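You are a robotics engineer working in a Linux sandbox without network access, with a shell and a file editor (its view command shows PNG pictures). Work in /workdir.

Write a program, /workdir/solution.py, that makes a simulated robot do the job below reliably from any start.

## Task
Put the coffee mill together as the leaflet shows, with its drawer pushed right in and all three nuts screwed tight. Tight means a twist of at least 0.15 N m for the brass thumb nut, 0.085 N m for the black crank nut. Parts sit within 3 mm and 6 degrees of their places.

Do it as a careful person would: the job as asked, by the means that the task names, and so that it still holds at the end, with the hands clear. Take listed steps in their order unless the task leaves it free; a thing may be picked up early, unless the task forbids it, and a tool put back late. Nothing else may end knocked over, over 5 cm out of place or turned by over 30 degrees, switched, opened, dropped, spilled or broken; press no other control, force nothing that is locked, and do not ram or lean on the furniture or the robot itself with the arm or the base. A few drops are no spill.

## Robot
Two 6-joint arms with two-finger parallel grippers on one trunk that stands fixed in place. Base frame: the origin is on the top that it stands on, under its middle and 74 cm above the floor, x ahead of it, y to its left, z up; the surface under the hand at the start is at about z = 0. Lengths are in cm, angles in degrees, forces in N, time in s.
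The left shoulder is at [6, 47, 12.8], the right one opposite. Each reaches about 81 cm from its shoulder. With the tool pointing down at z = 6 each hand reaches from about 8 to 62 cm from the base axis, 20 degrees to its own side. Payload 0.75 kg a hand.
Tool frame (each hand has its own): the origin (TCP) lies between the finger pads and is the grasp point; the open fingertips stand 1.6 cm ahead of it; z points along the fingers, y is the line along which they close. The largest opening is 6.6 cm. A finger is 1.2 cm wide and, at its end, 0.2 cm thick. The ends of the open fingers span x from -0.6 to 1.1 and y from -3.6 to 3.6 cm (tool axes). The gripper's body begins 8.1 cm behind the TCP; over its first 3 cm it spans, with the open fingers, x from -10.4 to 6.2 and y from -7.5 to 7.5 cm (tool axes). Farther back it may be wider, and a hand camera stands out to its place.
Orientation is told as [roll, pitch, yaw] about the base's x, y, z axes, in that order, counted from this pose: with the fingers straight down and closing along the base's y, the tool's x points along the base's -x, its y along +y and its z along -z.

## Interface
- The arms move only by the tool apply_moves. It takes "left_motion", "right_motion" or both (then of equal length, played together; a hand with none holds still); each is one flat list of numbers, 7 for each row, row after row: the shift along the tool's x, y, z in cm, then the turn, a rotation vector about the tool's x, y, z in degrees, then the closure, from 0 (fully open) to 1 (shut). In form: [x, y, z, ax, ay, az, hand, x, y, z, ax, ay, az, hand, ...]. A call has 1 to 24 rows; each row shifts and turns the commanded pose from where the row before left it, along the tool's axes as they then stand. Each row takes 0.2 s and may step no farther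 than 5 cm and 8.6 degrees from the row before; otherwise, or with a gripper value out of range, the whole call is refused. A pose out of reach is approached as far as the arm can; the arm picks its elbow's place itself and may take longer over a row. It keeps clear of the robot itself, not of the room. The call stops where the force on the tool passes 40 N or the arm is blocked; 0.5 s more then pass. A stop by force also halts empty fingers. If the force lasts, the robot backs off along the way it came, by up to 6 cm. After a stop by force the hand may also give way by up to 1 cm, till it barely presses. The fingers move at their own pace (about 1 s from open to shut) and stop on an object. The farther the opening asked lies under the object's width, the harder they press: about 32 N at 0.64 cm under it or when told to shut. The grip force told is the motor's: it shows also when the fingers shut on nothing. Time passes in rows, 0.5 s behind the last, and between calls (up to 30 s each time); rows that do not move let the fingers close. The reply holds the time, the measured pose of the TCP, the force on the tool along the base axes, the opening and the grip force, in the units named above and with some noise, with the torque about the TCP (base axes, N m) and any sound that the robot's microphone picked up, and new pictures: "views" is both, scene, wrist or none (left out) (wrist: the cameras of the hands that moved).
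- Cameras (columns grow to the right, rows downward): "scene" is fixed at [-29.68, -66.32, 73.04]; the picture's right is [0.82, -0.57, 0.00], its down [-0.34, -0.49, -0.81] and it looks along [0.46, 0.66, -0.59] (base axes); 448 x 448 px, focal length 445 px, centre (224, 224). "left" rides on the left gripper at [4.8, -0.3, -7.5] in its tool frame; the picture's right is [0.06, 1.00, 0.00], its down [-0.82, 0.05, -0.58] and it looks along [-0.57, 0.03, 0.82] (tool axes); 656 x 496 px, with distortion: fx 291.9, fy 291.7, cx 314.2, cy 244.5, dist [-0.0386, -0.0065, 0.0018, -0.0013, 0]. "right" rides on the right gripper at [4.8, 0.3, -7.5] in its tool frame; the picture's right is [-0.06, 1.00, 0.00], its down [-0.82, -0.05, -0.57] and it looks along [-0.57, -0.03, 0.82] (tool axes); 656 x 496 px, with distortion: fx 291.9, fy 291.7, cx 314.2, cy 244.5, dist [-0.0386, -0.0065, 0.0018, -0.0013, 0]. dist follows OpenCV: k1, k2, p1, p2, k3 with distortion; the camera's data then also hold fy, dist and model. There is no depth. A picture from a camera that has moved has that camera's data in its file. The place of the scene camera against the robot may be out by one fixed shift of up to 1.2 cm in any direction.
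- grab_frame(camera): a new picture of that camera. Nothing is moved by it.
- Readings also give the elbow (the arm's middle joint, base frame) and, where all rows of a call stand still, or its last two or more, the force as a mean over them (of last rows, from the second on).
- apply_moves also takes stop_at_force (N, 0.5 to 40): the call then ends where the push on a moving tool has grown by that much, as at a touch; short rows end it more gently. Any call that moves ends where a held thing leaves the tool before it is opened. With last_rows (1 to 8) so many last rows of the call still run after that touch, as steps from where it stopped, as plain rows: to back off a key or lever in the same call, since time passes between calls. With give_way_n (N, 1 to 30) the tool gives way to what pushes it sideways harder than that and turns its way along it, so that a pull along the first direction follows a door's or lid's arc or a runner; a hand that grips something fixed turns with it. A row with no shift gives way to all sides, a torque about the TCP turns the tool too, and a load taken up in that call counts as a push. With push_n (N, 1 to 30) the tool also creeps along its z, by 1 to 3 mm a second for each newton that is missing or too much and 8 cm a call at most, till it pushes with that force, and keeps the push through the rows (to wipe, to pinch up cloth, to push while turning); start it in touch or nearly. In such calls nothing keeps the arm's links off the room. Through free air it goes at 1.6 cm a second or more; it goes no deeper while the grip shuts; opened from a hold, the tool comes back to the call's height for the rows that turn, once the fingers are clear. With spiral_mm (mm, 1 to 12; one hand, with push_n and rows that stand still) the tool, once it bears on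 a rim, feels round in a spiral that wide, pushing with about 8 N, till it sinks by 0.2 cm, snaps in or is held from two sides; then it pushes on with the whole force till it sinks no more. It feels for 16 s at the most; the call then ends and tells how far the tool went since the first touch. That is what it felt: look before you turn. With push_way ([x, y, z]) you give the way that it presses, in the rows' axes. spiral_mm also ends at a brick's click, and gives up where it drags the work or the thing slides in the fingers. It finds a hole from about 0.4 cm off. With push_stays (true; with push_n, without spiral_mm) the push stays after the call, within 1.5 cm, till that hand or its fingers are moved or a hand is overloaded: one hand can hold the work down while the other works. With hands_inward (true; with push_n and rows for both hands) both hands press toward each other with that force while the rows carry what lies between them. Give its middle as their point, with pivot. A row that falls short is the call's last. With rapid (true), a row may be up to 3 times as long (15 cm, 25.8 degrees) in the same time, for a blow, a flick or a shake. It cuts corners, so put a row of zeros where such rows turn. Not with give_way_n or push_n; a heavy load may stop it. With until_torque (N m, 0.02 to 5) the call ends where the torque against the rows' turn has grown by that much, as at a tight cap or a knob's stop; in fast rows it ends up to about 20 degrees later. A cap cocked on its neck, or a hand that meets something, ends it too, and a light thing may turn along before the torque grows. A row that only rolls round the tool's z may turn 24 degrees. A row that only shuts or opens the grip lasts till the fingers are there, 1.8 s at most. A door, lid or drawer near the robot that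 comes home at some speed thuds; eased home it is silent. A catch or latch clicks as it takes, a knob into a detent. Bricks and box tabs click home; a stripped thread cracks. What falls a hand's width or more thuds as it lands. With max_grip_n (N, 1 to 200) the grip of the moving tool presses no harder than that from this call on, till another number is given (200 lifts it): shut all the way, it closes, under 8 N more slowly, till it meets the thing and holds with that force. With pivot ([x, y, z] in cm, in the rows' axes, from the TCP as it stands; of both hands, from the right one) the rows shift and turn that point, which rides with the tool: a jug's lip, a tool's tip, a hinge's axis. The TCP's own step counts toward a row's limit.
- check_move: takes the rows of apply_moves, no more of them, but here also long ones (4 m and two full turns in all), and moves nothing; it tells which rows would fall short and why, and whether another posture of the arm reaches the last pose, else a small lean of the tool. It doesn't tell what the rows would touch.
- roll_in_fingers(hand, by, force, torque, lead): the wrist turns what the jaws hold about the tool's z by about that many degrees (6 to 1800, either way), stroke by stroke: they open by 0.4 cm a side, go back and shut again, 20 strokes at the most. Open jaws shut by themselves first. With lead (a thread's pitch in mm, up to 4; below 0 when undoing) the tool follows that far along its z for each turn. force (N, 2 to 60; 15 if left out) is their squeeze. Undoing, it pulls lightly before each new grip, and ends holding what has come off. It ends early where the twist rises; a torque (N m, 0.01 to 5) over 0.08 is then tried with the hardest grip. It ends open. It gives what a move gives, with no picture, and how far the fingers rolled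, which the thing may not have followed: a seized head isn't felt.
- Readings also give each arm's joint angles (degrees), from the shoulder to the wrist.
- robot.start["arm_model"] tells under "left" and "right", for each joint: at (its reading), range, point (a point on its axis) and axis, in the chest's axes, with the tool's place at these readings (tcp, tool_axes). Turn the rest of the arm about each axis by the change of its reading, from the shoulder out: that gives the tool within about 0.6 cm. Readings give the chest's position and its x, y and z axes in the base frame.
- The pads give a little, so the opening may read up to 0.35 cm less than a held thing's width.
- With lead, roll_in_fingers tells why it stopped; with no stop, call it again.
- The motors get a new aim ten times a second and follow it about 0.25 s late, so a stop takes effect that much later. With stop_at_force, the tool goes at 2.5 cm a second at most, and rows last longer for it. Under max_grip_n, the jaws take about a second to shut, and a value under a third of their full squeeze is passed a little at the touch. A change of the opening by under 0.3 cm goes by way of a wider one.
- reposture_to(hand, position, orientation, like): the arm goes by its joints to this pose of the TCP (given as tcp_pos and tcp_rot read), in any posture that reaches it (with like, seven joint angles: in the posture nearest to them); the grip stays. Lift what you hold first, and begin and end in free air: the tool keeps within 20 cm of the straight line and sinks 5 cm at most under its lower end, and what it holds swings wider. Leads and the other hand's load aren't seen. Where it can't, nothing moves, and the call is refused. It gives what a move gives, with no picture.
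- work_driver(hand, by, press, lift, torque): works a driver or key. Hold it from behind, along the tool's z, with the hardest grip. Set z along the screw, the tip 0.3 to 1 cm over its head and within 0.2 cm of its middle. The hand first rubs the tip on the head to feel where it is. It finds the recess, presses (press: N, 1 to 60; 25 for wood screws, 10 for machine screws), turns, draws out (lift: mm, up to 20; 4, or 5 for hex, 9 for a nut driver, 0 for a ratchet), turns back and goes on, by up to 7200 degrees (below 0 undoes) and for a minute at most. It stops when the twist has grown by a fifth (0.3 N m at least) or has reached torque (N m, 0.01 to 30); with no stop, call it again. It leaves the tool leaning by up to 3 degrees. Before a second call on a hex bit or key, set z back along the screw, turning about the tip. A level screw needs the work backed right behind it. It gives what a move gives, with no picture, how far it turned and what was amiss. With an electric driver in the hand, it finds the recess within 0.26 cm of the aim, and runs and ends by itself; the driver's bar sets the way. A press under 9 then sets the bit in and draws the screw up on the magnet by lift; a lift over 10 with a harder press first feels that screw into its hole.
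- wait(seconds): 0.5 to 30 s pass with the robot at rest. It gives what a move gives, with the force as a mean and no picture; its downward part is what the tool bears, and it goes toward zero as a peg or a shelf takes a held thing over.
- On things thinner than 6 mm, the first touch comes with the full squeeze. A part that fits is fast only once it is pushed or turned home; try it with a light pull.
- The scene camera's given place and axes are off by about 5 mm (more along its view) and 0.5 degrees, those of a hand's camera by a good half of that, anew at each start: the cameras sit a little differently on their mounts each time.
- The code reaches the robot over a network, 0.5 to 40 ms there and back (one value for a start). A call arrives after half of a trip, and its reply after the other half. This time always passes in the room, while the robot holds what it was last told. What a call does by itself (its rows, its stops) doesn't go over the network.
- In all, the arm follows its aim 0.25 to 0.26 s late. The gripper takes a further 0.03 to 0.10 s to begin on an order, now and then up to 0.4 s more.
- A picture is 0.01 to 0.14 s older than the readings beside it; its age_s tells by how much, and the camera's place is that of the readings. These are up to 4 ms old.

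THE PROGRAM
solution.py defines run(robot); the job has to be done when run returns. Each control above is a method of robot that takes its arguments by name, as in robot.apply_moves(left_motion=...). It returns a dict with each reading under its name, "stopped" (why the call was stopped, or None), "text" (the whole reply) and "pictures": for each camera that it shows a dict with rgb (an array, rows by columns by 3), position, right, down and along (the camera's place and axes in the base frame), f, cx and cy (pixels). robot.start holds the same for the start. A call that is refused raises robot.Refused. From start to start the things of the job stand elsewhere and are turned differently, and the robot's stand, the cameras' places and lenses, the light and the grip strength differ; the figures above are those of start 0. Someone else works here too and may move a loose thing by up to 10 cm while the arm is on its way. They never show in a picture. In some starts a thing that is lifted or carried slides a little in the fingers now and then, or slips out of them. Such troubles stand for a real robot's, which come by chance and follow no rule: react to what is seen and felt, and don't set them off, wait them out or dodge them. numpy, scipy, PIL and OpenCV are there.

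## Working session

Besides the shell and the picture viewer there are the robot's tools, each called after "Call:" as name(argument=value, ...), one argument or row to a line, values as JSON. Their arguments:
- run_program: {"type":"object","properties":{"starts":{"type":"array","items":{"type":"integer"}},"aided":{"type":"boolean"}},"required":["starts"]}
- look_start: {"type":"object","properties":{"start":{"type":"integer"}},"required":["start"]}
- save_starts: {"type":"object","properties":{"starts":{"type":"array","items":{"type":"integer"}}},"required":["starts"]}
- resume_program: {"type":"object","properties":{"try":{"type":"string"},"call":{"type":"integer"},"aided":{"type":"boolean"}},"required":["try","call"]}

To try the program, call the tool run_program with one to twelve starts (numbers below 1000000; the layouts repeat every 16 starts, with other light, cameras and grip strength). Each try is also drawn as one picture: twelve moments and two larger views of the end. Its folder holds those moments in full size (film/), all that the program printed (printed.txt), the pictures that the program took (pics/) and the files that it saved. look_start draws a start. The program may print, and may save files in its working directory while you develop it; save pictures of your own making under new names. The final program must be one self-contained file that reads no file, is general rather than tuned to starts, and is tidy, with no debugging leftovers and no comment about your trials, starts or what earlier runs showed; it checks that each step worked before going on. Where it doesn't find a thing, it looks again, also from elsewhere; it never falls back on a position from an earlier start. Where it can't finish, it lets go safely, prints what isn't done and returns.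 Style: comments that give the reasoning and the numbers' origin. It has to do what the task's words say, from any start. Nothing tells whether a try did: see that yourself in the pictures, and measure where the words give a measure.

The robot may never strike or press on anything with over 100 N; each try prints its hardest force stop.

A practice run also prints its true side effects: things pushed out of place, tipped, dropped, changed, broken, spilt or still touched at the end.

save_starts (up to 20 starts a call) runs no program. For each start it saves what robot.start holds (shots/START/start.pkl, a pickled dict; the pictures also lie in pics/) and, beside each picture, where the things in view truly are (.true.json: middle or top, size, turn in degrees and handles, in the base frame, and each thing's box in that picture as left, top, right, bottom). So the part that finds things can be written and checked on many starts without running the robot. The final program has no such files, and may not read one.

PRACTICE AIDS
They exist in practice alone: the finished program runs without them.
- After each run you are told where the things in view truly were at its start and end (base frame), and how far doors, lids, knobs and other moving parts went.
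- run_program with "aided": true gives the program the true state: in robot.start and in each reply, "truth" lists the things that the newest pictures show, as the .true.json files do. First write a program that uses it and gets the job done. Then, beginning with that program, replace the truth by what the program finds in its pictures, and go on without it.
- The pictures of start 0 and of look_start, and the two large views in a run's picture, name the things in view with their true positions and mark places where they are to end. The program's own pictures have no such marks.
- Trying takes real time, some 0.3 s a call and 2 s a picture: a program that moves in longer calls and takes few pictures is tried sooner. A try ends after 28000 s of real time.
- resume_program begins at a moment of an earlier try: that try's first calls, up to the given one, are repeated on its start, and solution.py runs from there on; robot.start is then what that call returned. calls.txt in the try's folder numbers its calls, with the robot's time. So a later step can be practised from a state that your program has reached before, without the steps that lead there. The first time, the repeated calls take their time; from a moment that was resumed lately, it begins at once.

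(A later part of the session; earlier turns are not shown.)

```bash
cd /workdir; cat src/f_cell.py src/g_hand.py
```

```text
# ------------------------------------------------------------------------------- what stands where

class Cell:
    """The two arms and all that is known about the table."""

    def __init__(self, robot):
        self.robot = robot
        self.arms = self.left, self.right = Arm(robot, "left"), Arm(robot, "right")
        # The case is too wide for the hand, which pinches the wood between its bore and an edge of its top.
        self.case = Thing("case", CASE, period=90, grip=Grip(4.65, (0, 4.8, TOP - 1), (0, 180)))
        self.leaflet = Thing("leaflet", ROUND_LEAFLET, "steel", 0.3)
        self.hopper = Thing("hopper", HOPPER, "green", 0.4, 180, Grip(2.6, (0, 0, 3), (90, -90, 75, 105, -75, -105)))
        self.drawer = Thing("drawer", DRAWER, "beech", 2, 360, Grip(5.6, (1.9, 0, 2.3), (0,), shifts=(0, 3, 5)))
        self.block = Thing("spindle block", BLOCK, "beech", 1.5, 90)
        self.spindle = Thing("spindle", SPINDLE, "steel", 1, 60, Grip(1.04, (0, 0, 5.9)))
        self.cover = Thing("cover", COVER, "brass", 0.2, 0, Grip(3.4, (0, 0, 0.5)))
        self.crank = Thing("crank", CRANK, "steel", 0.4, 360, Grip(2.2, (0, 0, 0.25), (0, 180, 15, -15, 165, -165), 0.15))
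        self.burr = Thing("ring burr", BURR, "black", 2.1, 0, Grip(4.8, (0, 0, 1.1)))
        self.collar = Thing("collar", COLLAR, "black", 0.6, 60, Grip(3.7, (0, 0, 0.2), range(-165, 180, 30), 0.15))
        self.crank_nut = Thing("crank nut", CRANK_NUT, "black", 1, 0, Grip(2.24, (0, 0, 0.25), ahead=0.1))
        self.bush = Thing("bush", BUSH, "white", 1.7, 0, Grip(2.2, (0, 0, 1.05)), [90, 67, 180])
        self.thumb_nuts = [Thing("thumb nut", THUMB_NUT, "brass", 2, 0, Grip(2.06, (0, 0, 1.1), ahead=0), [90, 83, 180])
                           for _ in STUDS]
        # Large things are sought first: their knobs and bosses could pass for the small ones.
        self.loose = [self.hopper, self.drawer, self.block, self.spindle, self.cover, self.crank, self.burr,
                      self.collar, self.crank_nut, self.bush, *self.thumb_nuts]
        self.mounted = {}  # part: its pose in the case's axes
        self.surveyed = False

    def on_case(self, case=None, but=()):
        case = self.case.pose if case is None else case
        return [(part.shape, case @ pose) for part, pose in self.mounted.items() if part not in but]

    def known(self, but=()):
        """(shape, pose) of everything whose place is known."""
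        things = [thing for thing in (self.case, self.leaflet, *self.loose) if thing.pose is not None and thing not in but]
        return [(MAST, frame()), *((ARM_FOOT, flat(*arm.hinges[0, :2])) for arm in self.arms),
                *((thing.shape, thing.pose) for thing in things), *self.on_case(but=but)]

    def cloud(self, but=(), more=()):
        """Points on everything that a hand must keep clear of, and on more (shape, pose)."""
        points = [apply(pose, shape.cloud) for shape, pose in (*self.known(but), *more)] + [WALL.cloud]
        points += [apply(flat(*arm.hinges[0, :2]), KEEP_OUT.cloud) for arm in self.arms]
        if not self.surveyed:  # parts are under 13 cm high, and the leaflet stands at the far side
            points += [Shape(box(-6, 45, -40, 40, 12, 13), box(38, 55, -55, 8, 0, 27), pitch=9).cloud]
        return cKDTree(np.concatenate(points), leafsize=32, balanced_tree=False)

    def rest(self, arm):
        if norm((arm.tool - arm.rest_pose())[:3, 3]) > 2:
            arm.travel(arm.rest_pose(), self.cloud())

    def other(self, arm):
        return self.right if arm is self.left else self.left

    def nearest_arm(self, pose):
        return min(self.arms, key=lambda arm: norm(arm.hinges[0] - pose[:3, 3]))

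    def view_from(self, arm, target, distance, yaw, lean=0, above=22):
        """A picture of a target, from as near the wanted side as the arm can get; None if it can't."""
        cloud = self.cloud()
        for turn, more in itertools.product((0, 20, -20, 45, -45), (0, 7, -7, 15, -15)):
            pose = arm.viewpoint(target, distance, yaw + turn, lean + more, above)
            path = arm.clearance(pose, cloud) > 1.5 and arm.route(pose, cloud)
            if path:
                arm.travel(pose, cloud, path)
                return arm.look()
        return None

    def tour(self, arm, stops, turn=0):
        """Pictures from a list of stops given for the left arm; the right arm's are their mirror image."""
        self.rest(self.other(arm))
        views = [self.view_from(arm, (x, y * arm.side, z), distance, (yaw + turn) * arm.side, lean, above)
                 for (x, y, z), distance, yaw, lean, above in stops]
        return [view for view in views if view]

    def survey(self):
        """Finds the case, learns the arms' errors from it, and finds the parts."""
        # target, distance, yaw, lean, degrees above the picture's middle
        middle = [((19, 0, TOP), 23, -70, 0, 12), ((19, 0, TOP), 20, -10, 0, 10), ((19, 0, TOP), 20, -135, 0, 8)]
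        views, sightings = [], []
        for arm in self.arms:
            for turn in (0, 25, -25):
                new = self.tour(arm, middle, turn)
                views += new
                sightings += filter(None, map(discover_case, new))
                if sum(fit.view.arm is arm for fit in sightings) >= 3:
                    break
            else:
                raise Trouble(f"the {arm.name} hand's camera does not find the case")
            views += self.tour(arm, self.SIDE_STOPS)
        sightings = face_case(sightings)
        self.case.pose, misfits = calibrate(sightings)
        while misfits.max() > 4 and len(sightings) > 4:  # one that disagrees is a wrong fit
            del sightings[misfits.argmax()]
            self.case.pose, misfits = calibrate(sightings)
        for view in views:
            view.pose = view.arm.tool_at(view.joints) @ view.arm.mount
        search = Search(views, self.known())
        place = likely_places(search.evidence(self.leaflet), LEAFLET, range(-12, 13, 2), 1)[0][1]
        fit = locate(LEAFLET, place, [view for view in views if in_camera(view, [(LEAFLET, place)])], search.known,
                     (12, 8, 5, 3, 2, 1.2), 0.5)
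        self.leaflet.pose = fit.pose if fit.score > 0.5 else place
        search.account_for(self.leaflet.shape, self.leaflet.pose)
        self.surveyed = True
        self.identify(search, self.loose)

    SIDE_STOPS = [((6, 12, 0), 30, -100, 0, 22), ((7, 22, 0), 28, -170, 0, 22), ((20, 20, 0), 30, -170, 0, 24),
                  ((5, 30, 0), 28, -100, 14, 24), ((20, 30, 0), 29, -60, 10, 24), ((32, 16, 0), 31, -20, 0, 24)]

    def spindle_in_block(self, views):
        """Polished steel shows poorly, so the spindle is sought where its block is.  Returns its fit, or None."""
        if self.block.pose is None:
            return None
        block = [(BLOCK, self.block.pose)]
        fits = [locate(SPINDLE, raised(self.block.pose, 0.7), [view], block, (5, 3, 2, 1, 0.8))
                for view in views if in_camera(view, block)]
        needed = 0.55 if self.spindle.astray else 0  # once it may have fallen, it has to show; it scores 0.7 or more
        return max((fit for fit in fits if fit.score >= needed), key=lambda fit: fit.score, default=None)

    def identify(self, search, things):
        for thing in things:
            fit = thing is self.spindle and self.spindle_in_block(search.views) or search.find(thing)
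            thing.pose = fit.pose if fit else None
            if fit:
                search.account_for(thing.shape, thing.pose)


# ---------------------------------------------------------------------------------- taking and placing

LEANS = (0, -12, 12, -24, 24, -35, 35, -6, 6, -45, 45)  # of the hand, in the order in which they are tried
SLIGHT_LEANS = (0, -12, 12, -6, 6)  # with more, pressing a part home tends to tip it in the fingers
TURNING_LEANS = (45, -45)  # taken with the one and put down with the other, a part makes a quarter turn
ROOMY, TIGHT = 0.8, 0.25  # room round the hand: beyond all errors of its place, and the least worth trying


class Handling(Cell):
    """Picks parts off the table and brings them somewhere."""

    def ease(self, arm, pose, width, cloud, above=3.5, needed=TIGHT):
        """How well a pose suits an arm that comes from above: its room, less a little for a wound-up wrist."""
        joints = arm.joints_for(pose)
        if joints is None or arm.joints_for(raised(pose, above)) is None:
            return None
        room = arm.clearance(pose, cloud, min(width, OPEN), enough=1.5)
        for opening in (width, width - 1.6):  # the robot shuns its mast by its own readings, with open or shut fingers
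            if room > needed:
                room = distance_to(MAST_CLOUD, hand_boxes(min(opening, OPEN)), arm.chain(joints)[0], room)
        return room - abs(joints[5]) / 150 if room > needed else None

    def chooser(self, thing, goals, height):
        """A function of arm and hold: (ease, goal) for the goal that is easiest to come down to, or None."""
        cloud = self.cloud(but=[thing])

        def choose(arm, hold):
            eases = [(self.ease(arm, raised(goal @ hold, 1.5), thing.grip.width + 1, cloud, max(height, 3.5)), goal)
                     for goal in goals]
            return max((entry for entry in eases if entry[0] is not None), key=lambda entry: entry[0], default=None)

        return choose

    def grasps(self, thing, cloud, needed, choose=None, leans=LEANS, shifts=(0,)):
        """Yields (arm, hold) that suit both the thing's place and a goal: upright first, the nearer arm first."""
        for arm in sorted(self.arms, key=lambda arm: norm(arm.hinges[0] - thing.pose[:3, 3])):
            for lean in leans:
                holds = [flat(shift, 0) @ thing.hold(yaw, lean) for yaw in thing.grip.yaws for shift in shifts]
                eases = [self.ease(arm, thing.pose @ hold, thing.grip.width + 1.6, cloud, needed=needed) for hold in holds]
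                ranked = []
                for ease, k in sorted(((ease, k) for k, ease in enumerate(eases) if ease is not None), reverse=True)[:5]:
                    there = choose(arm, holds[k]) if choose else (0,)
                    if there:
                        ranked.append((ease + there[0], k))
                yield from ((arm, holds[k]) for _, k in sorted(ranked, reverse=True))

    def spot(self, arm, thing):
        """Looks at a thing from where the hand is.  Returns how far it is from where it was thought to be."""
        view, before = arm.look(), thing.pose
        sought = self.block if thing is self.spindle else thing
        search = Search([view], self.known(but=[thing, sought]))
        fit = search.judge(sought, sought.pose)
        if not fit:  # its place is hidden from here; the fingers will tell
            return 0.0
        if fit.score < 0.6:  # colours are unsure in the hand's shadow: at the known place, edges do
            fit = search.find(sought) or (fit if fit.worth > 0.45 else None)
        sought.pose = fit and fit.pose
        if sought is not thing:
            fit = self.spindle_in_block([view])
        if not fit:
            thing.lose(before)
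            return np.inf
        thing.pose = fit.pose
        if thing is self.collar:  # its notches repeat every 30 degrees, the hole in it every 60
            fits = [locate(COLLAR, fit.pose @ flat(0, 0, yaw), [view], [], (3, 2, 1, 0.8)) for yaw in range(-10, 50, 10)]
            thing.pose = max(fits, key=lambda fit: fit.outlines[0].match(fit.x)).pose
        if thing.period > 60 and abs(wrap(gap(thing.pose, before)[5], thing.period)) > 20:  # it needs another hold
            return np.inf
        return norm((thing.pose - before)[:2, 3])

    def examine(self, thing):
        """Finds how a thing rests that may have toppled.  That shows from low and near by, but hardly from above."""
        arm, target = self.nearest_arm(thing.pose), apply(thing.pose, thing.shape.cloud.mean(0))
        heading = bearing(arm.hinges[0], target)
        self.rest(self.other(arm))
        views = list(filter(None, (self.view_from(arm, target, 20, heading + turn, above=-14) for turn in (-80, 0, 80))))
        if views:
            self.identify(Search(views, self.known(but=[thing])), [thing])
        thing.astray = thing.pose is None

    def seek(self, thing):
        """Looks for a thing that is not where it was: round that place first, then all over the table."""
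        sought = [self.block, thing] if thing is self.spindle and self.block.pose is None else [thing]
        near = sorted(self.arms, key=lambda arm: norm(arm.hinges[0, :2] - thing.last_seen))
        target = (*thing.last_seen, 0)
        heading = bearing(near[0].hinges[0], thing.last_seen)
        self.rest(near[1])
        views = []
        for look in (lambda: [self.view_from(near[0], target, 29, heading + turn, above=16) for turn in (-45, 45)],
                     lambda: self.tour(near[0], self.SIDE_STOPS), lambda: self.tour(near[1], self.SIDE_STOPS),
                     lambda: self.tour(near[0], self.SIDE_STOPS, 40), lambda: self.tour(near[1], self.SIDE_STOPS, 40)):
            views = views[-8:] + [view for view in look() if view]
            if views:
                self.identify(Search(views, self.known(but=sought)), sought)
            if thing.pose is not None and thing.astray and len(thing.rests) > 1:
                self.examine(thing)
            if thing.pose is not None:
                return
        raise Trouble(f"the {thing.name} is nowhere to be seen")

    def seek_missing(self):
        """What has not been seen would not be kept clear of."""
        for thing in self.loose:
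            if thing.pose is None:
                self.seek(thing)

    def reach_for(self, thing, choose, leans, shunned=()):
        """Brings an open hand over the thing.  Returns (arm, hold), or None if only shunned tool poses would suit."""
        cloud, others, shifts = self.cloud(), self.cloud(but=[thing]), (0,) if choose else thing.grip.shifts
        grasps = (itertools.islice(self.grasps(thing, others, room, choose, leans, shifts), 30)
                  for room in (ROOMY, (ROOMY + TIGHT) / 2, TIGHT))
        for arm, hold in itertools.chain(*grasps):
            if any(norm(gap(thing.pose @ hold, tool) / [1, 1, 1, 8, 8, 8]) < 1 for tool in shunned):
                continue
            self.rest(self.other(arm))
            hover = raised(thing.pose @ hold, thing.shape.bounds[1, 2] - thing.grip.point[2] + 2)
            if thing is self.spindle:  # open fingers pass down along its shaft
                hover = raised(thing.pose @ hold, 3.5)
            arm.closure = 0.0
            path = arm.route(hover, cloud)
            beyond = frame(-0.3 * (UP + arm.outward(hover[:3, 3])))  # a little deeper, and nearer to the robot
            down = path and arm.line(hover, beyond @ thing.pose @ hold, path[-1])
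            if down and arm.allows(path + down):
                arm.travel(hover, cloud, path)
                return arm, hold
        return None

    def pick(self, arm, thing, hold):
        """Brings a hand that is over a thing down to it by sight, and lifts it.  False if that does not work."""
        height = (arm.tool - thing.pose @ hold)[2, 3]
        if self.spot(arm, thing) > 1:
            return False
        goal = thing.aim(hold, arm.tool)
        arm.slide(raised(goal, height))
        arm.closure = max(0.0, 1 - (thing.grip.width + 1.8) / OPEN)
        if arm.glide(goal, 1.1, 1.5) and self.spot(arm, thing) < 0.6 and arm.glide(thing.aim(hold, arm.tool), 0):
            if self.seize(arm, thing, thing.pose):
                thing.pose = None
                arm.slide(raised(arm.tool, 2.5), pace=0.3)
                self.check_load(arm, arm.look())
                return True
            arm.grip(max(arm.width, thing.grip.width) + 1.4)
            thing.lose(thing.pose)
        arm.slide(raised(arm.tool, height), pace=0.4)
        return False

    def take(self, thing, choose=None, leans=LEANS):
        """Picks a thing up anyhow, or else upright and so that a goal can be chosen.  Returns the arm that holds it."""
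        def can_turn(arm, hold):
            return (0,) if thing.turns_with(hold) else None

        failed = []
        for _ in range(9):
            if thing.pose is None:
                self.seek(thing)
            turning = choose and thing.toppled
            wanted = (can_turn, TURNING_LEANS) if turning else (choose, leans)
            reached = failed and self.reach_for(thing, *wanted, failed) or self.reach_for(thing, *wanted)
            if not reached and choose:  # it lies awkwardly: take it anyhow and put it somewhere handier
                self.put_down(self.take(thing))
                continue
            if not reached:  # perhaps it is not where it seemed to be
                thing.lose(thing.pose)
                break
            arm, hold = reached
            tool = thing.pose @ hold
            if not self.pick(arm, thing, hold):
                failed.append(tool)
                continue
            if not turning:
                return arm
            arm.grasp = thing.righted(arm.grasp)
            thing.lie(thing.next_rest)
            self.put_down(arm)
            thing.lose(thing.pose)  # it may roll or tip once it is let go
        raise Trouble(f"the {thing.name} could not be picked up")

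    def seize(self, arm, thing, pose):
        """Shuts the fingers on a thing that stands at a pose.  False if what they hold is not as wide as it."""
        arm.grip(0)
        if abs(arm.width - thing.grip.width) > 0.5:
            return False
        arm.held, arm.grasp = thing, inv(arm.tool) @ pose
        arm.grasp[1, 3] -= apply(arm.grasp, thing.grip.point)[1]  # the jaws draw it to their middle
        return True

    def put_down(self, arm):
        """Stands the held part on a free spot in the middle of the arm's side of the table."""
        thing, cloud = arm.held, self.cloud()
        spots = np.array([(x, y * arm.side, 2) for x in range(8, 34, 2) for y in range(14, 38, 2)])
        merit = np.minimum(cloud.query(spots)[0], 8) - 0.1 * norm(spots - (19, 22 * arm.side, 2), axis=1)
        merit -= 3 * sum(norm(spots - spot, axis=1) < 5 for spot in thing.put_at)  # those have not served
        middle = flat(*-thing.shape.bounds.mean(0)[:2])
        places = [[flat(x, y, yaw) @ middle for yaw in range(0, 360, 30)] for x, y, _ in spots[np.argsort(-merit)[:30]]]
        places = [[goal for goal in goals if distance_to(cloud, thing.shape.bounds[None], goal, 2) > 1.5] for goals in places]
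        if thing is self.spindle:  # it only stands in its block
            places = [thing.alike(raised(self.block.pose, 0.7))]
        holds = [thing.hold(yaw, lean) for yaw in thing.grip.yaws for lean in TURNING_LEANS]
        holds = [hold for hold in holds if thing.toppled and thing.turns_with(hold)]
        while places:
            goals = [goal for goal in places.pop(0) if not holds  # what has toppled must lie so that it can be turned
                     or any(self.ease(arm, goal @ hold, thing.grip.width + 1.6, cloud) is not None for hold in holds)]
            best = self.chooser(thing, goals, 3)(arm, inv(arm.grasp))
            path = best and arm.route(raised(best[1] @ inv(arm.grasp), 3), cloud)
            if not path:
                continue
            arm.travel(None, cloud, path)
            self.check_load(arm, arm.look())
            goal = best[1] @ inv(arm.grasp)
            if arm.glide(goal, 0.3, 0.6) or (arm.tool - goal)[2, 3] < 0.9:
                arm.press(2, 0.3)
                thing.pose = best[1]
                thing.put_at.append(thing.pose[:3, 3])
                self.let_go(arm, thing.shape.bounds[1, 2] - thing.grip.point[2] + 1.5)
                return
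            arm.slide(raised(arm.tool, 3), pace=0.4)  # something is in the way there
            places = [[other for other in goals if norm((other - best[1])[:2, 3]) > 5] for goals in places]
        raise Trouble(f"there is no room to put the {thing.name} down")

    def check_hold(self, arm):
        """Raises Trouble if the held part has slipped out: the fingers then shut farther than its width."""
        thing = arm.held
        if arm.width < thing.grip.width - 0.6:
            arm.held = None
            thing.lose(arm.tool)
            raise Trouble(f"the {thing.name} has left the fingers")

    def check_load(self, arm, view):
        """Finds how the held part lies in the fingers now."""
        self.check_hold(arm)
        thing = arm.held
        middle = frame((thing.grip.ahead, 0, FINGERTIP - 0.4))
        hiding = in_camera(view, [(CASE, self.case.pose), *self.on_case(but=[thing])])

        def grasp(x):
            return middle @ twist(x) @ inv(middle) @ arm.grasp

        def fitted(sigma, blurs, starts):
            return best_fit(lambda: [Outline(view, thing.shape, lambda x: inv(arm.mount) @ grasp(x), hiding)],
                            starts, sigma, blurs, 0.75)

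        fit = fitted([0.1, 0.05, 0.05, 0.5, 1, 2], (3, 2, 1.5, 1, 0.8), [np.zeros(6)])
        if fit.score < 0.7:  # it can slide along the pads and turn about the line between them
            slips = [np.array([x, 0, z, 0, tip, 0]) for x, z, tip in
                     ((0, 0, 0), (0, 0.3, 0), (0.3, 0, 0), (-0.3, 0, 0), (0, 0, 10), (0, 0, -10))]
            tells = fit.count > 100  # an outline as small as the crank nut's dome tells neither tilt nor distance
            wide = fitted([0.4, 0.05, 0.4, 1, 12, 6] if tells else [0.03, 0.05, 0.4, 0.5, 0.5, 2], (9, 6, 4, 2, 1, 0.8), slips)
            fit = wide if wide.score > fit.score + 0.08 else fit
        if fit.score < 0.5:  # it may have gone only just now, before the fingers could follow
            arm.grip(0)
            self.check_hold(arm)
        arm.grasp = grasp(fit.x)
        return fit

    def let_go(self, arm, rise, play=1.4):
        """Opens the fingers by some play and lifts them off the part."""
        arm.grip(arm.width + play)
        arm.held = None
        arm.slide(raised(arm.tool, rise), pace=0.4)
```

```bash
cd /workdir; cat src/c_arm.py
```

```text
# ------------------------------------------------------------------------------------------ the arms

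OPEN = 6.6  # the largest opening
FINGERTIP = 1.58  # ahead of the TCP


class FingerEdges:
    """The edges of the open fingers that the hand's own camera sees, as measured in its pictures."""

    def __init__(self, width):
        lines = np.array([[(0.8, 0, 1.576), (-0.02, 0, 1.576), (0, -1, 0)],  # from, to, outward
                          [(0.882, 0.21, 1.5), (1.767, 2.224, -3), (1, 0, 0)],
                          [(-0.196, 0.018, 1.394), (-2.341, 0.618, -4.5), (-1, -1, 0)],
                          [(0.93, 0.76, -4.31), (0.779, 0.637, -3.416), (-1, 0, 0)]])
        lines[:, :2, 1] += width / 2
        start, end, self.outward = np.repeat(np.concatenate([lines, lines * [1, -1, 1]]), 24, axis=0).swapaxes(0, 1)
        self.points = start + (end - start) * np.tile((np.arange(24) + 0.5) / 24, 8)[:, None]
        self.tangents = unit(end - start)

    def outline(self, pose, others=()):
        return np.arange(len(self.points)), np.ones(len(self.points), bool)


def finger_solids(width):
    """Both fingers, slightly too thick, for what they hide from the camera."""
    blade = capped(rect(-3.16, 2.46, 0.74, 3.36, -6.5), rect(-0.19, 0.96, -0.06, 0.24, 1.64))
    bulge = np.array([(1.85, -3.7), (2.3, -4), (2.75, -4.6), (2.85, -5.3), (2.6, -6), (3.2, -7.2), (0, -7.2), (0, -3.7)])
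    root = capped(*(np.insert(bulge, 1, y, axis=1) for y in (0.55, 2.6)))
    one = [loft + [0, width / 2, 0] for loft in (blade, root)]
    return Shape(*one, *((loft * [1, -1, 1])[:, ::-1] for loft in one), pitch=9)


def hand_boxes(width):
    """Boxes (low corner, high corner) round the hand in tool axes, measured in the other hand's pictures."""
    y = width / 2
    finger = np.array([[(-0.45, y, 0.8), (1.05, y + 0.55, 1.6)], [(-0.75, y, 0), (1.2, y + 0.9, 0.8)],
                       [(-1.6, y + 0.15, -2.3), (1.65, y + 1.8, 0)], [(-2.9, y + 0.4, -8.1), (2.9, y + 2.7, -2.3)]])
    body = np.array([[(-2.4, -7.5, -10.5), (2.4, 7.5, -8.1)],  # the rail
                     [(-3.5, -3, -11), (6.2, 3, -8.1)],  # the links that drive the fingers
                     [(3.3, -2.1, -8.1), (6.2, 2.1, -6.9)],  # the camera
                     [(-10.6, -2.4, -14.5), (-3, 2.4, -9.6)],  # the housing that stands out
                     [(-3.3, -3.3, -23.5), (3.3, 3.3, -10.5)]])  # the wrist
    return np.concatenate([finger, np.sort(finger * [1, -1, 1], axis=1), body])


def box_distance(boxes, points):
    """The least distance from the boxes to the points; below 0 where a point is inside."""
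    if not len(points):
        return 99.0
    beyond = np.abs(points[:, None] - boxes.mean(1)) - (boxes[:, 1] - boxes[:, 0]) / 2
    return float((norm(np.maximum(beyond, 0), axis=-1) + np.minimum(beyond.max(-1), 0)).min())


def lowest(boxes, pose):
    """The height of the boxes' lowest corner."""
    return (boxes * pose[2, :3]).min(1).sum(1).min() + pose[2, 3]


def distance_to(cloud, boxes, pose, enough):
    """The least distance from boxes to a cloud (a k-d tree), but no more than enough."""
    middles, radii = apply(pose, boxes.mean(1)), norm(boxes[:, 1] - boxes[:, 0], axis=1) / 2
    back = inv(pose)
    for k in np.flatnonzero(cloud.query(middles, distance_upper_bound=radii.max() + enough)[0] < radii + enough):
        near = cloud.data[cloud.query_ball_point(middles[k], radii[k] + max(enough, 0))]
        enough = min(enough, box_distance(boxes[k:k + 1], apply(back, near)))
    return enough


class Trouble(Exception):
    """A step did not work; it may be worth another try."""


class Arm:
    """One arm.  Its methods take and give true poses: its readings, corrected by `errors`."""

    JOINTS = [0, 1, 3, 4, 5, 6]  # of the seven readings, the third is no joint

    def __init__(self, robot, name):
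        self.robot, self.name, start = robot, name, robot.start
        model, chest = start["arm_model"][name], np.array(start["chest position"])
        self.zero, self.limits, self.hinges, axes = (np.array(model[key], float)[self.JOINTS]
                                                     for key in ("at", "range", "point", "axis"))
        self.hinges, self.axes = self.hinges + chest, unit(axes)
        self.spins = np.zeros((6, 4, 4))  # each joint's turn is the exponential of this matrix times its angle
        self.spins[:, :3, :3] = np.cross(np.eye(3), self.axes[:, None])
        self.spins[:, :3, 3] = np.cross(self.hinges, self.axes)
        left, _, right = np.linalg.svd(np.transpose(model["tool_axes"]))
        self.zero_tool = frame(model["tcp"] + chest, left @ right)
        self.side = np.sign(self.hinges[0, 1])
        self.errors = np.zeros(9)  # what to add to the six joint readings, and a shift of the whole arm
        self.lead = np.zeros(6)  # how far each joint's aim lies ahead of the joint
        self.closure = 0.0
        self.held = self.grasp = None  # the part in the hand, and its pose in tool axes
        self.read(start)

        # The camera sits some millimetres off its told place.  The open fingers show by how much.
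        view = View(start["pictures"][name])
        self.told_mount = inv(self.reading) @ view.told

        def mount(x):
            return frame(x[:3]) @ self.told_mount @ frame(turn=x[3:])

        edges = FingerEdges(self.width)
        fit = best_fit(lambda: [Outline(view, edges, lambda x: inv(mount(x)), step=dark_inside)],
                       0.4 * np.vstack([np.zeros(6), np.eye(6)[:2], -np.eye(6)[:2]]), [0.3] * 3 + [0.2] * 3,
                       (14, 8, 5, 3, 2, 1, 0.7), enough=0.85)
        self.mount, self.mount_score = mount(fit.x), fit.score

    # Kinematics

    def chain(self, joints):
        """The tool's pose as it would be read at these joint angles, its Jacobian, and the joints' places."""
        angles = np.radians(joints - self.zero)[:, None, None]
        turns = np.eye(4) + np.sin(angles) * self.spins + (1 - np.cos(angles)) * self.spins @ self.spins
        links = np.array(list(itertools.accumulate(turns, np.matmul)))
        places = (links[:, :3, :3] @ self.hinges[..., None])[..., 0] + links[:, :3, 3]
        axes = (links[:, :3, :3] @ self.axes[..., None])[..., 0]
        pose = links[-1] @ self.zero_tool
        return pose, np.vstack([np.radians(np.cross(axes, pose[:3, 3] - places)).T, axes.T]), places

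    def unchain(self, pose, joints):
        """Joint angles for a pose as it would be read, by Newton's method; None if it is out of reach."""
        joints = np.array(joints, float)
        for _ in range(14):
            here, slopes, _ = self.chain(joints)
            left = gap(pose, here)
            if np.abs(left).max() < 2e-3:
                return joints
            step = np.linalg.solve(slopes.T @ slopes + 1e-6 * np.eye(6), slopes.T @ left)
            joints += step * min(1, 45 / np.abs(step).max())
        return None

    def refined(self, pose, joints):
        """Joint angles from the reading of the tool's pose, which is finer than their own."""
        finer = self.unchain(pose, joints)
        return joints if finer is None else finer

    def tool_at(self, joints, errors=None):
        errors = self.errors if errors is None else errors
        return frame(errors[6:]) @ self.chain(joints + errors[:6])[0]

    def joints_for(self, pose, near=None):
        """Joint readings for a true pose; None where the arm can't or shouldn't go.

        A new plan (near: None) leaves 3 degrees more to spare, for the corrections that will follow.
        """
        spare = 3 if near is None else 0
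        if near is None:  # elbow up, facing the pose, and rolled about right
            near = np.array([bearing(self.hinges[0], pose[:2, 3]) * self.axes[0, 2], 10, 80, 0, 90, 0])
            here, slopes, _ = self.chain(near)
            near[5] = np.clip(gap(pose, here)[3:] @ slopes[3:, 5], -145, 145)
        joints = self.unchain(frame(-self.errors[6:]) @ pose, near + self.errors[:6])
        if joints is None:
            return None
        joints -= self.errors[:6]
        joints[5] = near[5] + wrap(joints[5] - near[5]) if abs(near[5]) < 150 else wrap(joints[5])
        # Furniture stands close by: leaning back, the right arm meets it at 25 degrees, the left at 32.
        # An elbow (straight at 11 degrees) or a wrist within 10 degrees of straight is near a singularity.
        low = np.maximum(self.limits[:, 0] + 2, [-180, -27 - 3 * self.side, 21, -100, 10 if near[4] > 0 else -180, -180])
        high = np.minimum(self.limits[:, 1] - 2, [180, 180, 180, 100, 180 if near[4] > 0 else -10, 180])
        fits = (joints > np.minimum(low + spare, near - 0.3)) & (joints < np.maximum(high - spare, near + 0.3))
        return joints if fits.all() else None

    @property
    def tool(self):
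        return self.tool_at(self.joints)

    @property
    def wound(self):
        """The last joint's angle, counted about the tool's z: the way that tightens a nut."""
        return self.joints[5] * np.sign(self.axes[5] @ self.zero_tool[:3, 2])

    def read(self, reply):
        roll, pitch, yaw = map(rot, np.diag(reply[self.name + "_tcp_rot"]))
        self.reading = frame(reply[self.name + "_tcp_pos"], yaw @ pitch @ roll @ FINGERS_DOWN)
        self.joints = self.refined(self.reading, np.array(reply[self.name + "_joint angles"])[self.JOINTS])
        self.width, self.squeeze = reply[self.name + "_width"], reply[self.name + "_finger_force"]
        self.force = np.array(reply[self.name + "_wrist_force"])
        self.torque = np.array(reply[self.name + "_ft_torque"])

    def look(self):
        view = View(self.robot.grab_frame(camera=self.name)["pictures"][self.name])
        view.arm, view.joints = self, self.refined(view.told @ inv(self.told_mount), self.joints)
        view.pose = self.tool_at(view.joints) @ self.mount
        view.fingers = [(finger_solids(self.width), inv(self.mount))]
        return view

    def load_in_view(self):
        """The (shape, pose) of what the hand holds, if anything, in its camera's axes."""
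        return [(self.held.shape, inv(self.mount) @ self.grasp)] if self.held else []

    # Motion

    def slack(self):
        """How far a joint's aim must lead before friction lets it move; the shoulder's grows with reach."""
        reach = norm(self.reading[:2, 3] - self.hinges[0, :2])
        return np.array([0.12, 0.2 + 0.012 * reach, 0.45, 0.12, 0.27, 0.13])

    def rows(self, path):
        """The steps (shift and turn) from each of a list of joint angles to the next."""
        poses = [self.chain(joints)[0] for joints in path]
        return [gap(inv(a) @ b, np.eye(4)) for a, b in zip(poses, poses[1:])]

    def motion(self, rows):
        return {self.name + "_motion": [float(value) for row in rows for value in (*row, self.closure)]}

    def allows(self, path):
        """Asks the robot whether it would follow a path; near its own body it would swerve."""
        path = np.array([self.joints, *path])
        along = np.r_[0, np.cumsum(np.abs(np.diff(path, axis=0)).max(1) + 1e-6)]
        even = np.column_stack([np.interp(np.linspace(0, along[-1], 25), along, joint) for joint in path.T])
        return "short" not in self.robot.check_move(**self.motion(self.rows(even)))["text"]

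    def play(self, rows, **options):
        """Plays rows with the present closure.  Returns why they stopped, or None."""
        for first in range(0, len(rows), 24):
            self.reply = self.robot.apply_moves(**self.motion(rows[first:first + 24]), **options)
            self.read(self.reply)
            if self.reply["stopped"] or "out of reach" in self.reply["text"]:
                self.lead = np.zeros(6)  # a stop sets the aim to where the arm is
                if "robot's body" in self.reply["text"]:
                    self.back_off()
                return self.reply["stopped"] or f"the {self.name} arm falls short of its way"
        return None

    def outward(self, place):
        """The level direction away from the mast or the arm's foot, whichever is nearer to a place."""
        return unit(min(place * [1, 1, 0], (place - self.hinges[0]) * [1, 1, 0], key=norm))

    def back_off(self):
        """Right at its own body, the robot takes no way but straight out."""
        row = np.r_[self.reading[:3, :3].T @ (1.2 * self.outward(self.reading[:3, 3]) + 0.4 * UP), 0, 0, 0]
        self.read(self.robot.apply_moves(**self.motion([row, np.zeros(6)])))

    def follow(self, path, pace=1.0, wiggle=0.0):
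        """Goes through a list of joint angles, with each joint's aim leading by what friction takes.

        The last joint may wiggle to and fro meanwhile, by so many degrees, once in eight rows.
        """
        before, slack = self.joints, self.slack()
        aims, last = [before + self.lead], before
        for joints in path:
            # Rows of 3 cm and 7 degrees at a pace of 1.  Joints that are there already get no lead.
            sizes = np.abs(self.rows(np.linspace(last, joints, 5))).reshape(4, 2, 3)
            count = int(np.ceil(4 * (norm(sizes, axis=2) / [3, 7]).max() / pace))
            way = np.clip((joints - last) / 0.06, -1, 1)
            aims += list(np.linspace(last, joints, max(count, 1) + 1)[1:] + slack * way)
            last = joints
        aims = np.array(aims)
        aims[:, 5] += wiggle * np.sin(np.linspace(0, 2 * np.pi * (len(aims) // 8), len(aims)))
        stopped = self.play(self.rows([*aims, aims[-1]]))  # the last row lets the arm come to rest
        if not stopped:
            # A joint that has moved trails by just the slack, one that hasn't by no more than that.
            # Each call's aim scatters by some 0.1 degrees, so a short move is not believed in full.
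            self.lead, moved = aims[-1] - self.joints, self.joints - before
            slack, sure = self.slack(), np.clip(np.abs(moved) / 0.1 - 0.5, 0, 1)
            trail = sure * slack * np.where(way == 0, np.sign(moved), np.sign(way))
            trail += (1 - sure) * np.clip(self.lead, -slack, slack)
            self.lead += (trail - self.lead) * min(1, 0.6 + np.abs(moved).max() / 10)
        return stopped

    def line(self, start, end, joints):
        """Joint angles along a straight line, from joints (at start) on; None if it leaves the reach."""
        size, path = gap(end, start), [joints]
        for share in np.linspace(0, 1, 2 + int(max(norm(size[:3]) / 2.9, norm(size[3:]) / 6.9)))[1:]:
            path.append(self.joints_for(between(start, end, share), path[-1]))
            if path[-1] is None:
                return None
        return path[1:]

    def slide(self, goal, **options):
        """Goes straight to a pose.  Returns why it stopped, or None."""
        path = self.line(self.tool, goal, self.joints)
        if path is None:
            raise Trouble(f"the {self.name} arm can't go straight to {goal[:3, 3].round(1)}")
        return self.follow(path, **options)

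    def glide(self, goal, until, step=0.3, back=UP):
        """Nears goal along a line, till a distance is left, in steps that each correct the last.

        Joints that keep moving one way trail steadily, so this ends within about 0.5 mm of the line;
        correcting on the spot makes them reverse, and is out by up to 3 mm.  False if it is held up.
        """
        missed, left = [], (self.tool - goal)[:3, 3] @ back
        while left > until + 0.1:
            before, stride = left, (left - until) / np.ceil((left - until) / step)
            if self.slide(frame(back * (left - stride)) @ goal, pace=0.5):
                return False
            left = (self.tool - goal)[:3, 3] @ back
            missed = missed + [stride - before + left] if before - left < 0.4 * stride else []
            if len(missed) > 1 and left < until + 0.25:  # as good as there, and perhaps in touch
                break
            if len(missed) > 1 and sum(missed) > 0.55:  # friction alone can swallow up to 0.5 cm
                return False
        return True

    def press(self, force, distance=0.0, turn=0.0, **options):
        """Creeps down, for about a distance at most, till it pushes with a force; it may turn its load meanwhile."""
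        tool, joints = self.tool, self.joints
        down = inv(self.reading)[:3, :3] @ -UP
        rows = [np.zeros(6)] * int(np.clip(4 + distance / 0.2, 4, 24))  # it creeps about 0.2 cm in a row
        if turn:
            axis, path = frame((tool @ self.grasp)[:3, 3]), [joints]
            for angle in np.linspace(0, turn, 23)[1:]:
                step = self.joints_for(axis @ flat(0, 0, angle) @ inv(axis) @ tool, path[-1])
                path.append(path[-1] if step is None else step)
            rows = self.rows(path) + rows[:2]
        self.play(rows, push_n=force, push_way=down.tolist(), **options)
        self.lead = np.zeros(6) if self.reply["stopped"] else self.slack() * np.clip((self.joints - joints) / 0.3, -1, 1)

    def roll(self, angle, advance=0.0, **options):
        """Turns the last joint alone, after a small advance along the fingers.  Returns why it stopped, or None."""
        count = max(1, int(np.ceil(abs(angle) / 22)))
        rows = [np.array([0, 0, advance, 0, 0, 0])] * bool(advance) + [np.array([0, 0, 0, 0, 0, angle / count])] * count
        return self.play(rows + [np.zeros(6)], **options)

    def grip(self, width, force=200):
        """Opens or shuts the fingers toward a width.  A force of 200 sets no limit."""
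        self.closure = float(np.clip(1 - width / OPEN, 0, 1))
        return self.play([np.zeros(6)], max_grip_n=force)

    # Keeping clear

    def clearance(self, pose, cloud, width=None, enough=3.0):
        """The hand's least distance to a cloud and, but for the fingertips, to the table."""
        boxes = hand_boxes(self.width if width is None else width)
        return distance_to(cloud, boxes, pose, min(enough, lowest(boxes[boxes[:, 0, 2] < 0], pose)))

    def room(self, path, cloud):
        """The least distance that hand, load and forearm keep along a path, up to 2 cm."""
        least = 2.0
        for start, end in zip(path, path[1:]):
            for joints in np.linspace(start, end, 1 + int(np.ceil(np.abs(end - start).max() / 2.2))):
                pose, _, places = self.chain(joints + self.errors[:6])
                pose = frame(self.errors[6:]) @ pose
                forearm = cloud.query(np.linspace(places[2], places[4], 6), distance_upper_bound=6)[0].min()
                least = self.clearance(pose, cloud, enough=min(least, pose[2, 3] - 1.6, forearm - 4))  # 8 cm wide
                if self.held:
                    load, where = self.held.shape.bounds[None], pose @ self.grasp
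                    least = distance_to(cloud, load, where, min(least, lowest(load, where)))
                if least < 0.4:
                    return least
        return least

    def rest_pose(self):
        """Well to the arm's own side, clear of the other arm's work."""
        return hand_pose((31.5, 41 * self.side, 21), -14 * self.side)

    def rise(self, pose, joints):
        """Joint angles above a pose, every 3 cm.  Where it can't go straight up, the arm lifts at the shoulder."""
        steps = [joints]
        for height in range(3, 24, 3):
            step = self.joints_for(raised(pose, height), steps[-1])
            if step is None:  # by 3 degrees a step, while the hand stays about upright and the arm off the furniture
                return steps + [steps[-1] - [0, lift, 0, 0, 0, 0] for lift in (3, 6, 9) if steps[-1][1] - lift > -21]
            steps.append(step)
        return steps

    def route(self, goal, cloud, near=None):
        """A clear path to goal: straight up, across in the joints' own arcs, straight down; or None."""
        joints = self.joints_for(goal, near)
        if joints is None:
            return None
        ups, downs = self.rise(self.tool, self.joints), self.rise(goal, joints)
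        rooms = [[self.room([step, step], cloud) for step in steps] for steps in (ups, downs)]
        vias = [[]] + [[self.joints_for(hand_pose((23, 27 * self.side, z), -50 * self.side))] for z in (18, 27)]
        # Low ways are short and gentle on what may fall: each 3 cm of height must gain 0.5 cm of room.
        choices = itertools.product(range(len(ups)), range(len(downs)), range(3))
        best, merit, refusals = None, -np.inf, 0
        for cost, up, down, via in sorted((max(up, down) / 4 + (up + down) / 8 + via, up, down, via)
                                          for up, down, via in choices):
            needed = max(0.4, merit + cost)
            if min(rooms[0][up], rooms[1][down]) > needed and refusals < 4:
                room = self.room([ups[up], *vias[via], downs[down]], cloud)
                path = ups[1:up + 1] + vias[via] + downs[down::-1]
                if room > needed and self.allows(path):
                    best, merit = path, room - cost
                elif room > needed:
                    refusals += 1
        return best

    def travel(self, goal, cloud, path=None, near=None):
        path = path or self.route(goal, cloud, near)
        if path is None:
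            raise Trouble(f"the {self.name} arm has no clear way to {goal[:3, 3].round(1)}")
        stopped = self.follow(path)
        if stopped:
            raise Trouble(stopped)

    def viewpoint(self, target, distance, yaw, lean=0.0, above=22):
        """The tool pose that shows a target at a distance, so many degrees above the picture's middle."""
        pose = hand_pose((0, 0, 0), yaw, lean)
        spot = distance * np.array([0, -np.sin(np.radians(above)), np.cos(np.radians(above))])
        return frame(np.asarray(target) - apply(pose @ self.mount, spot)) @ pose
```

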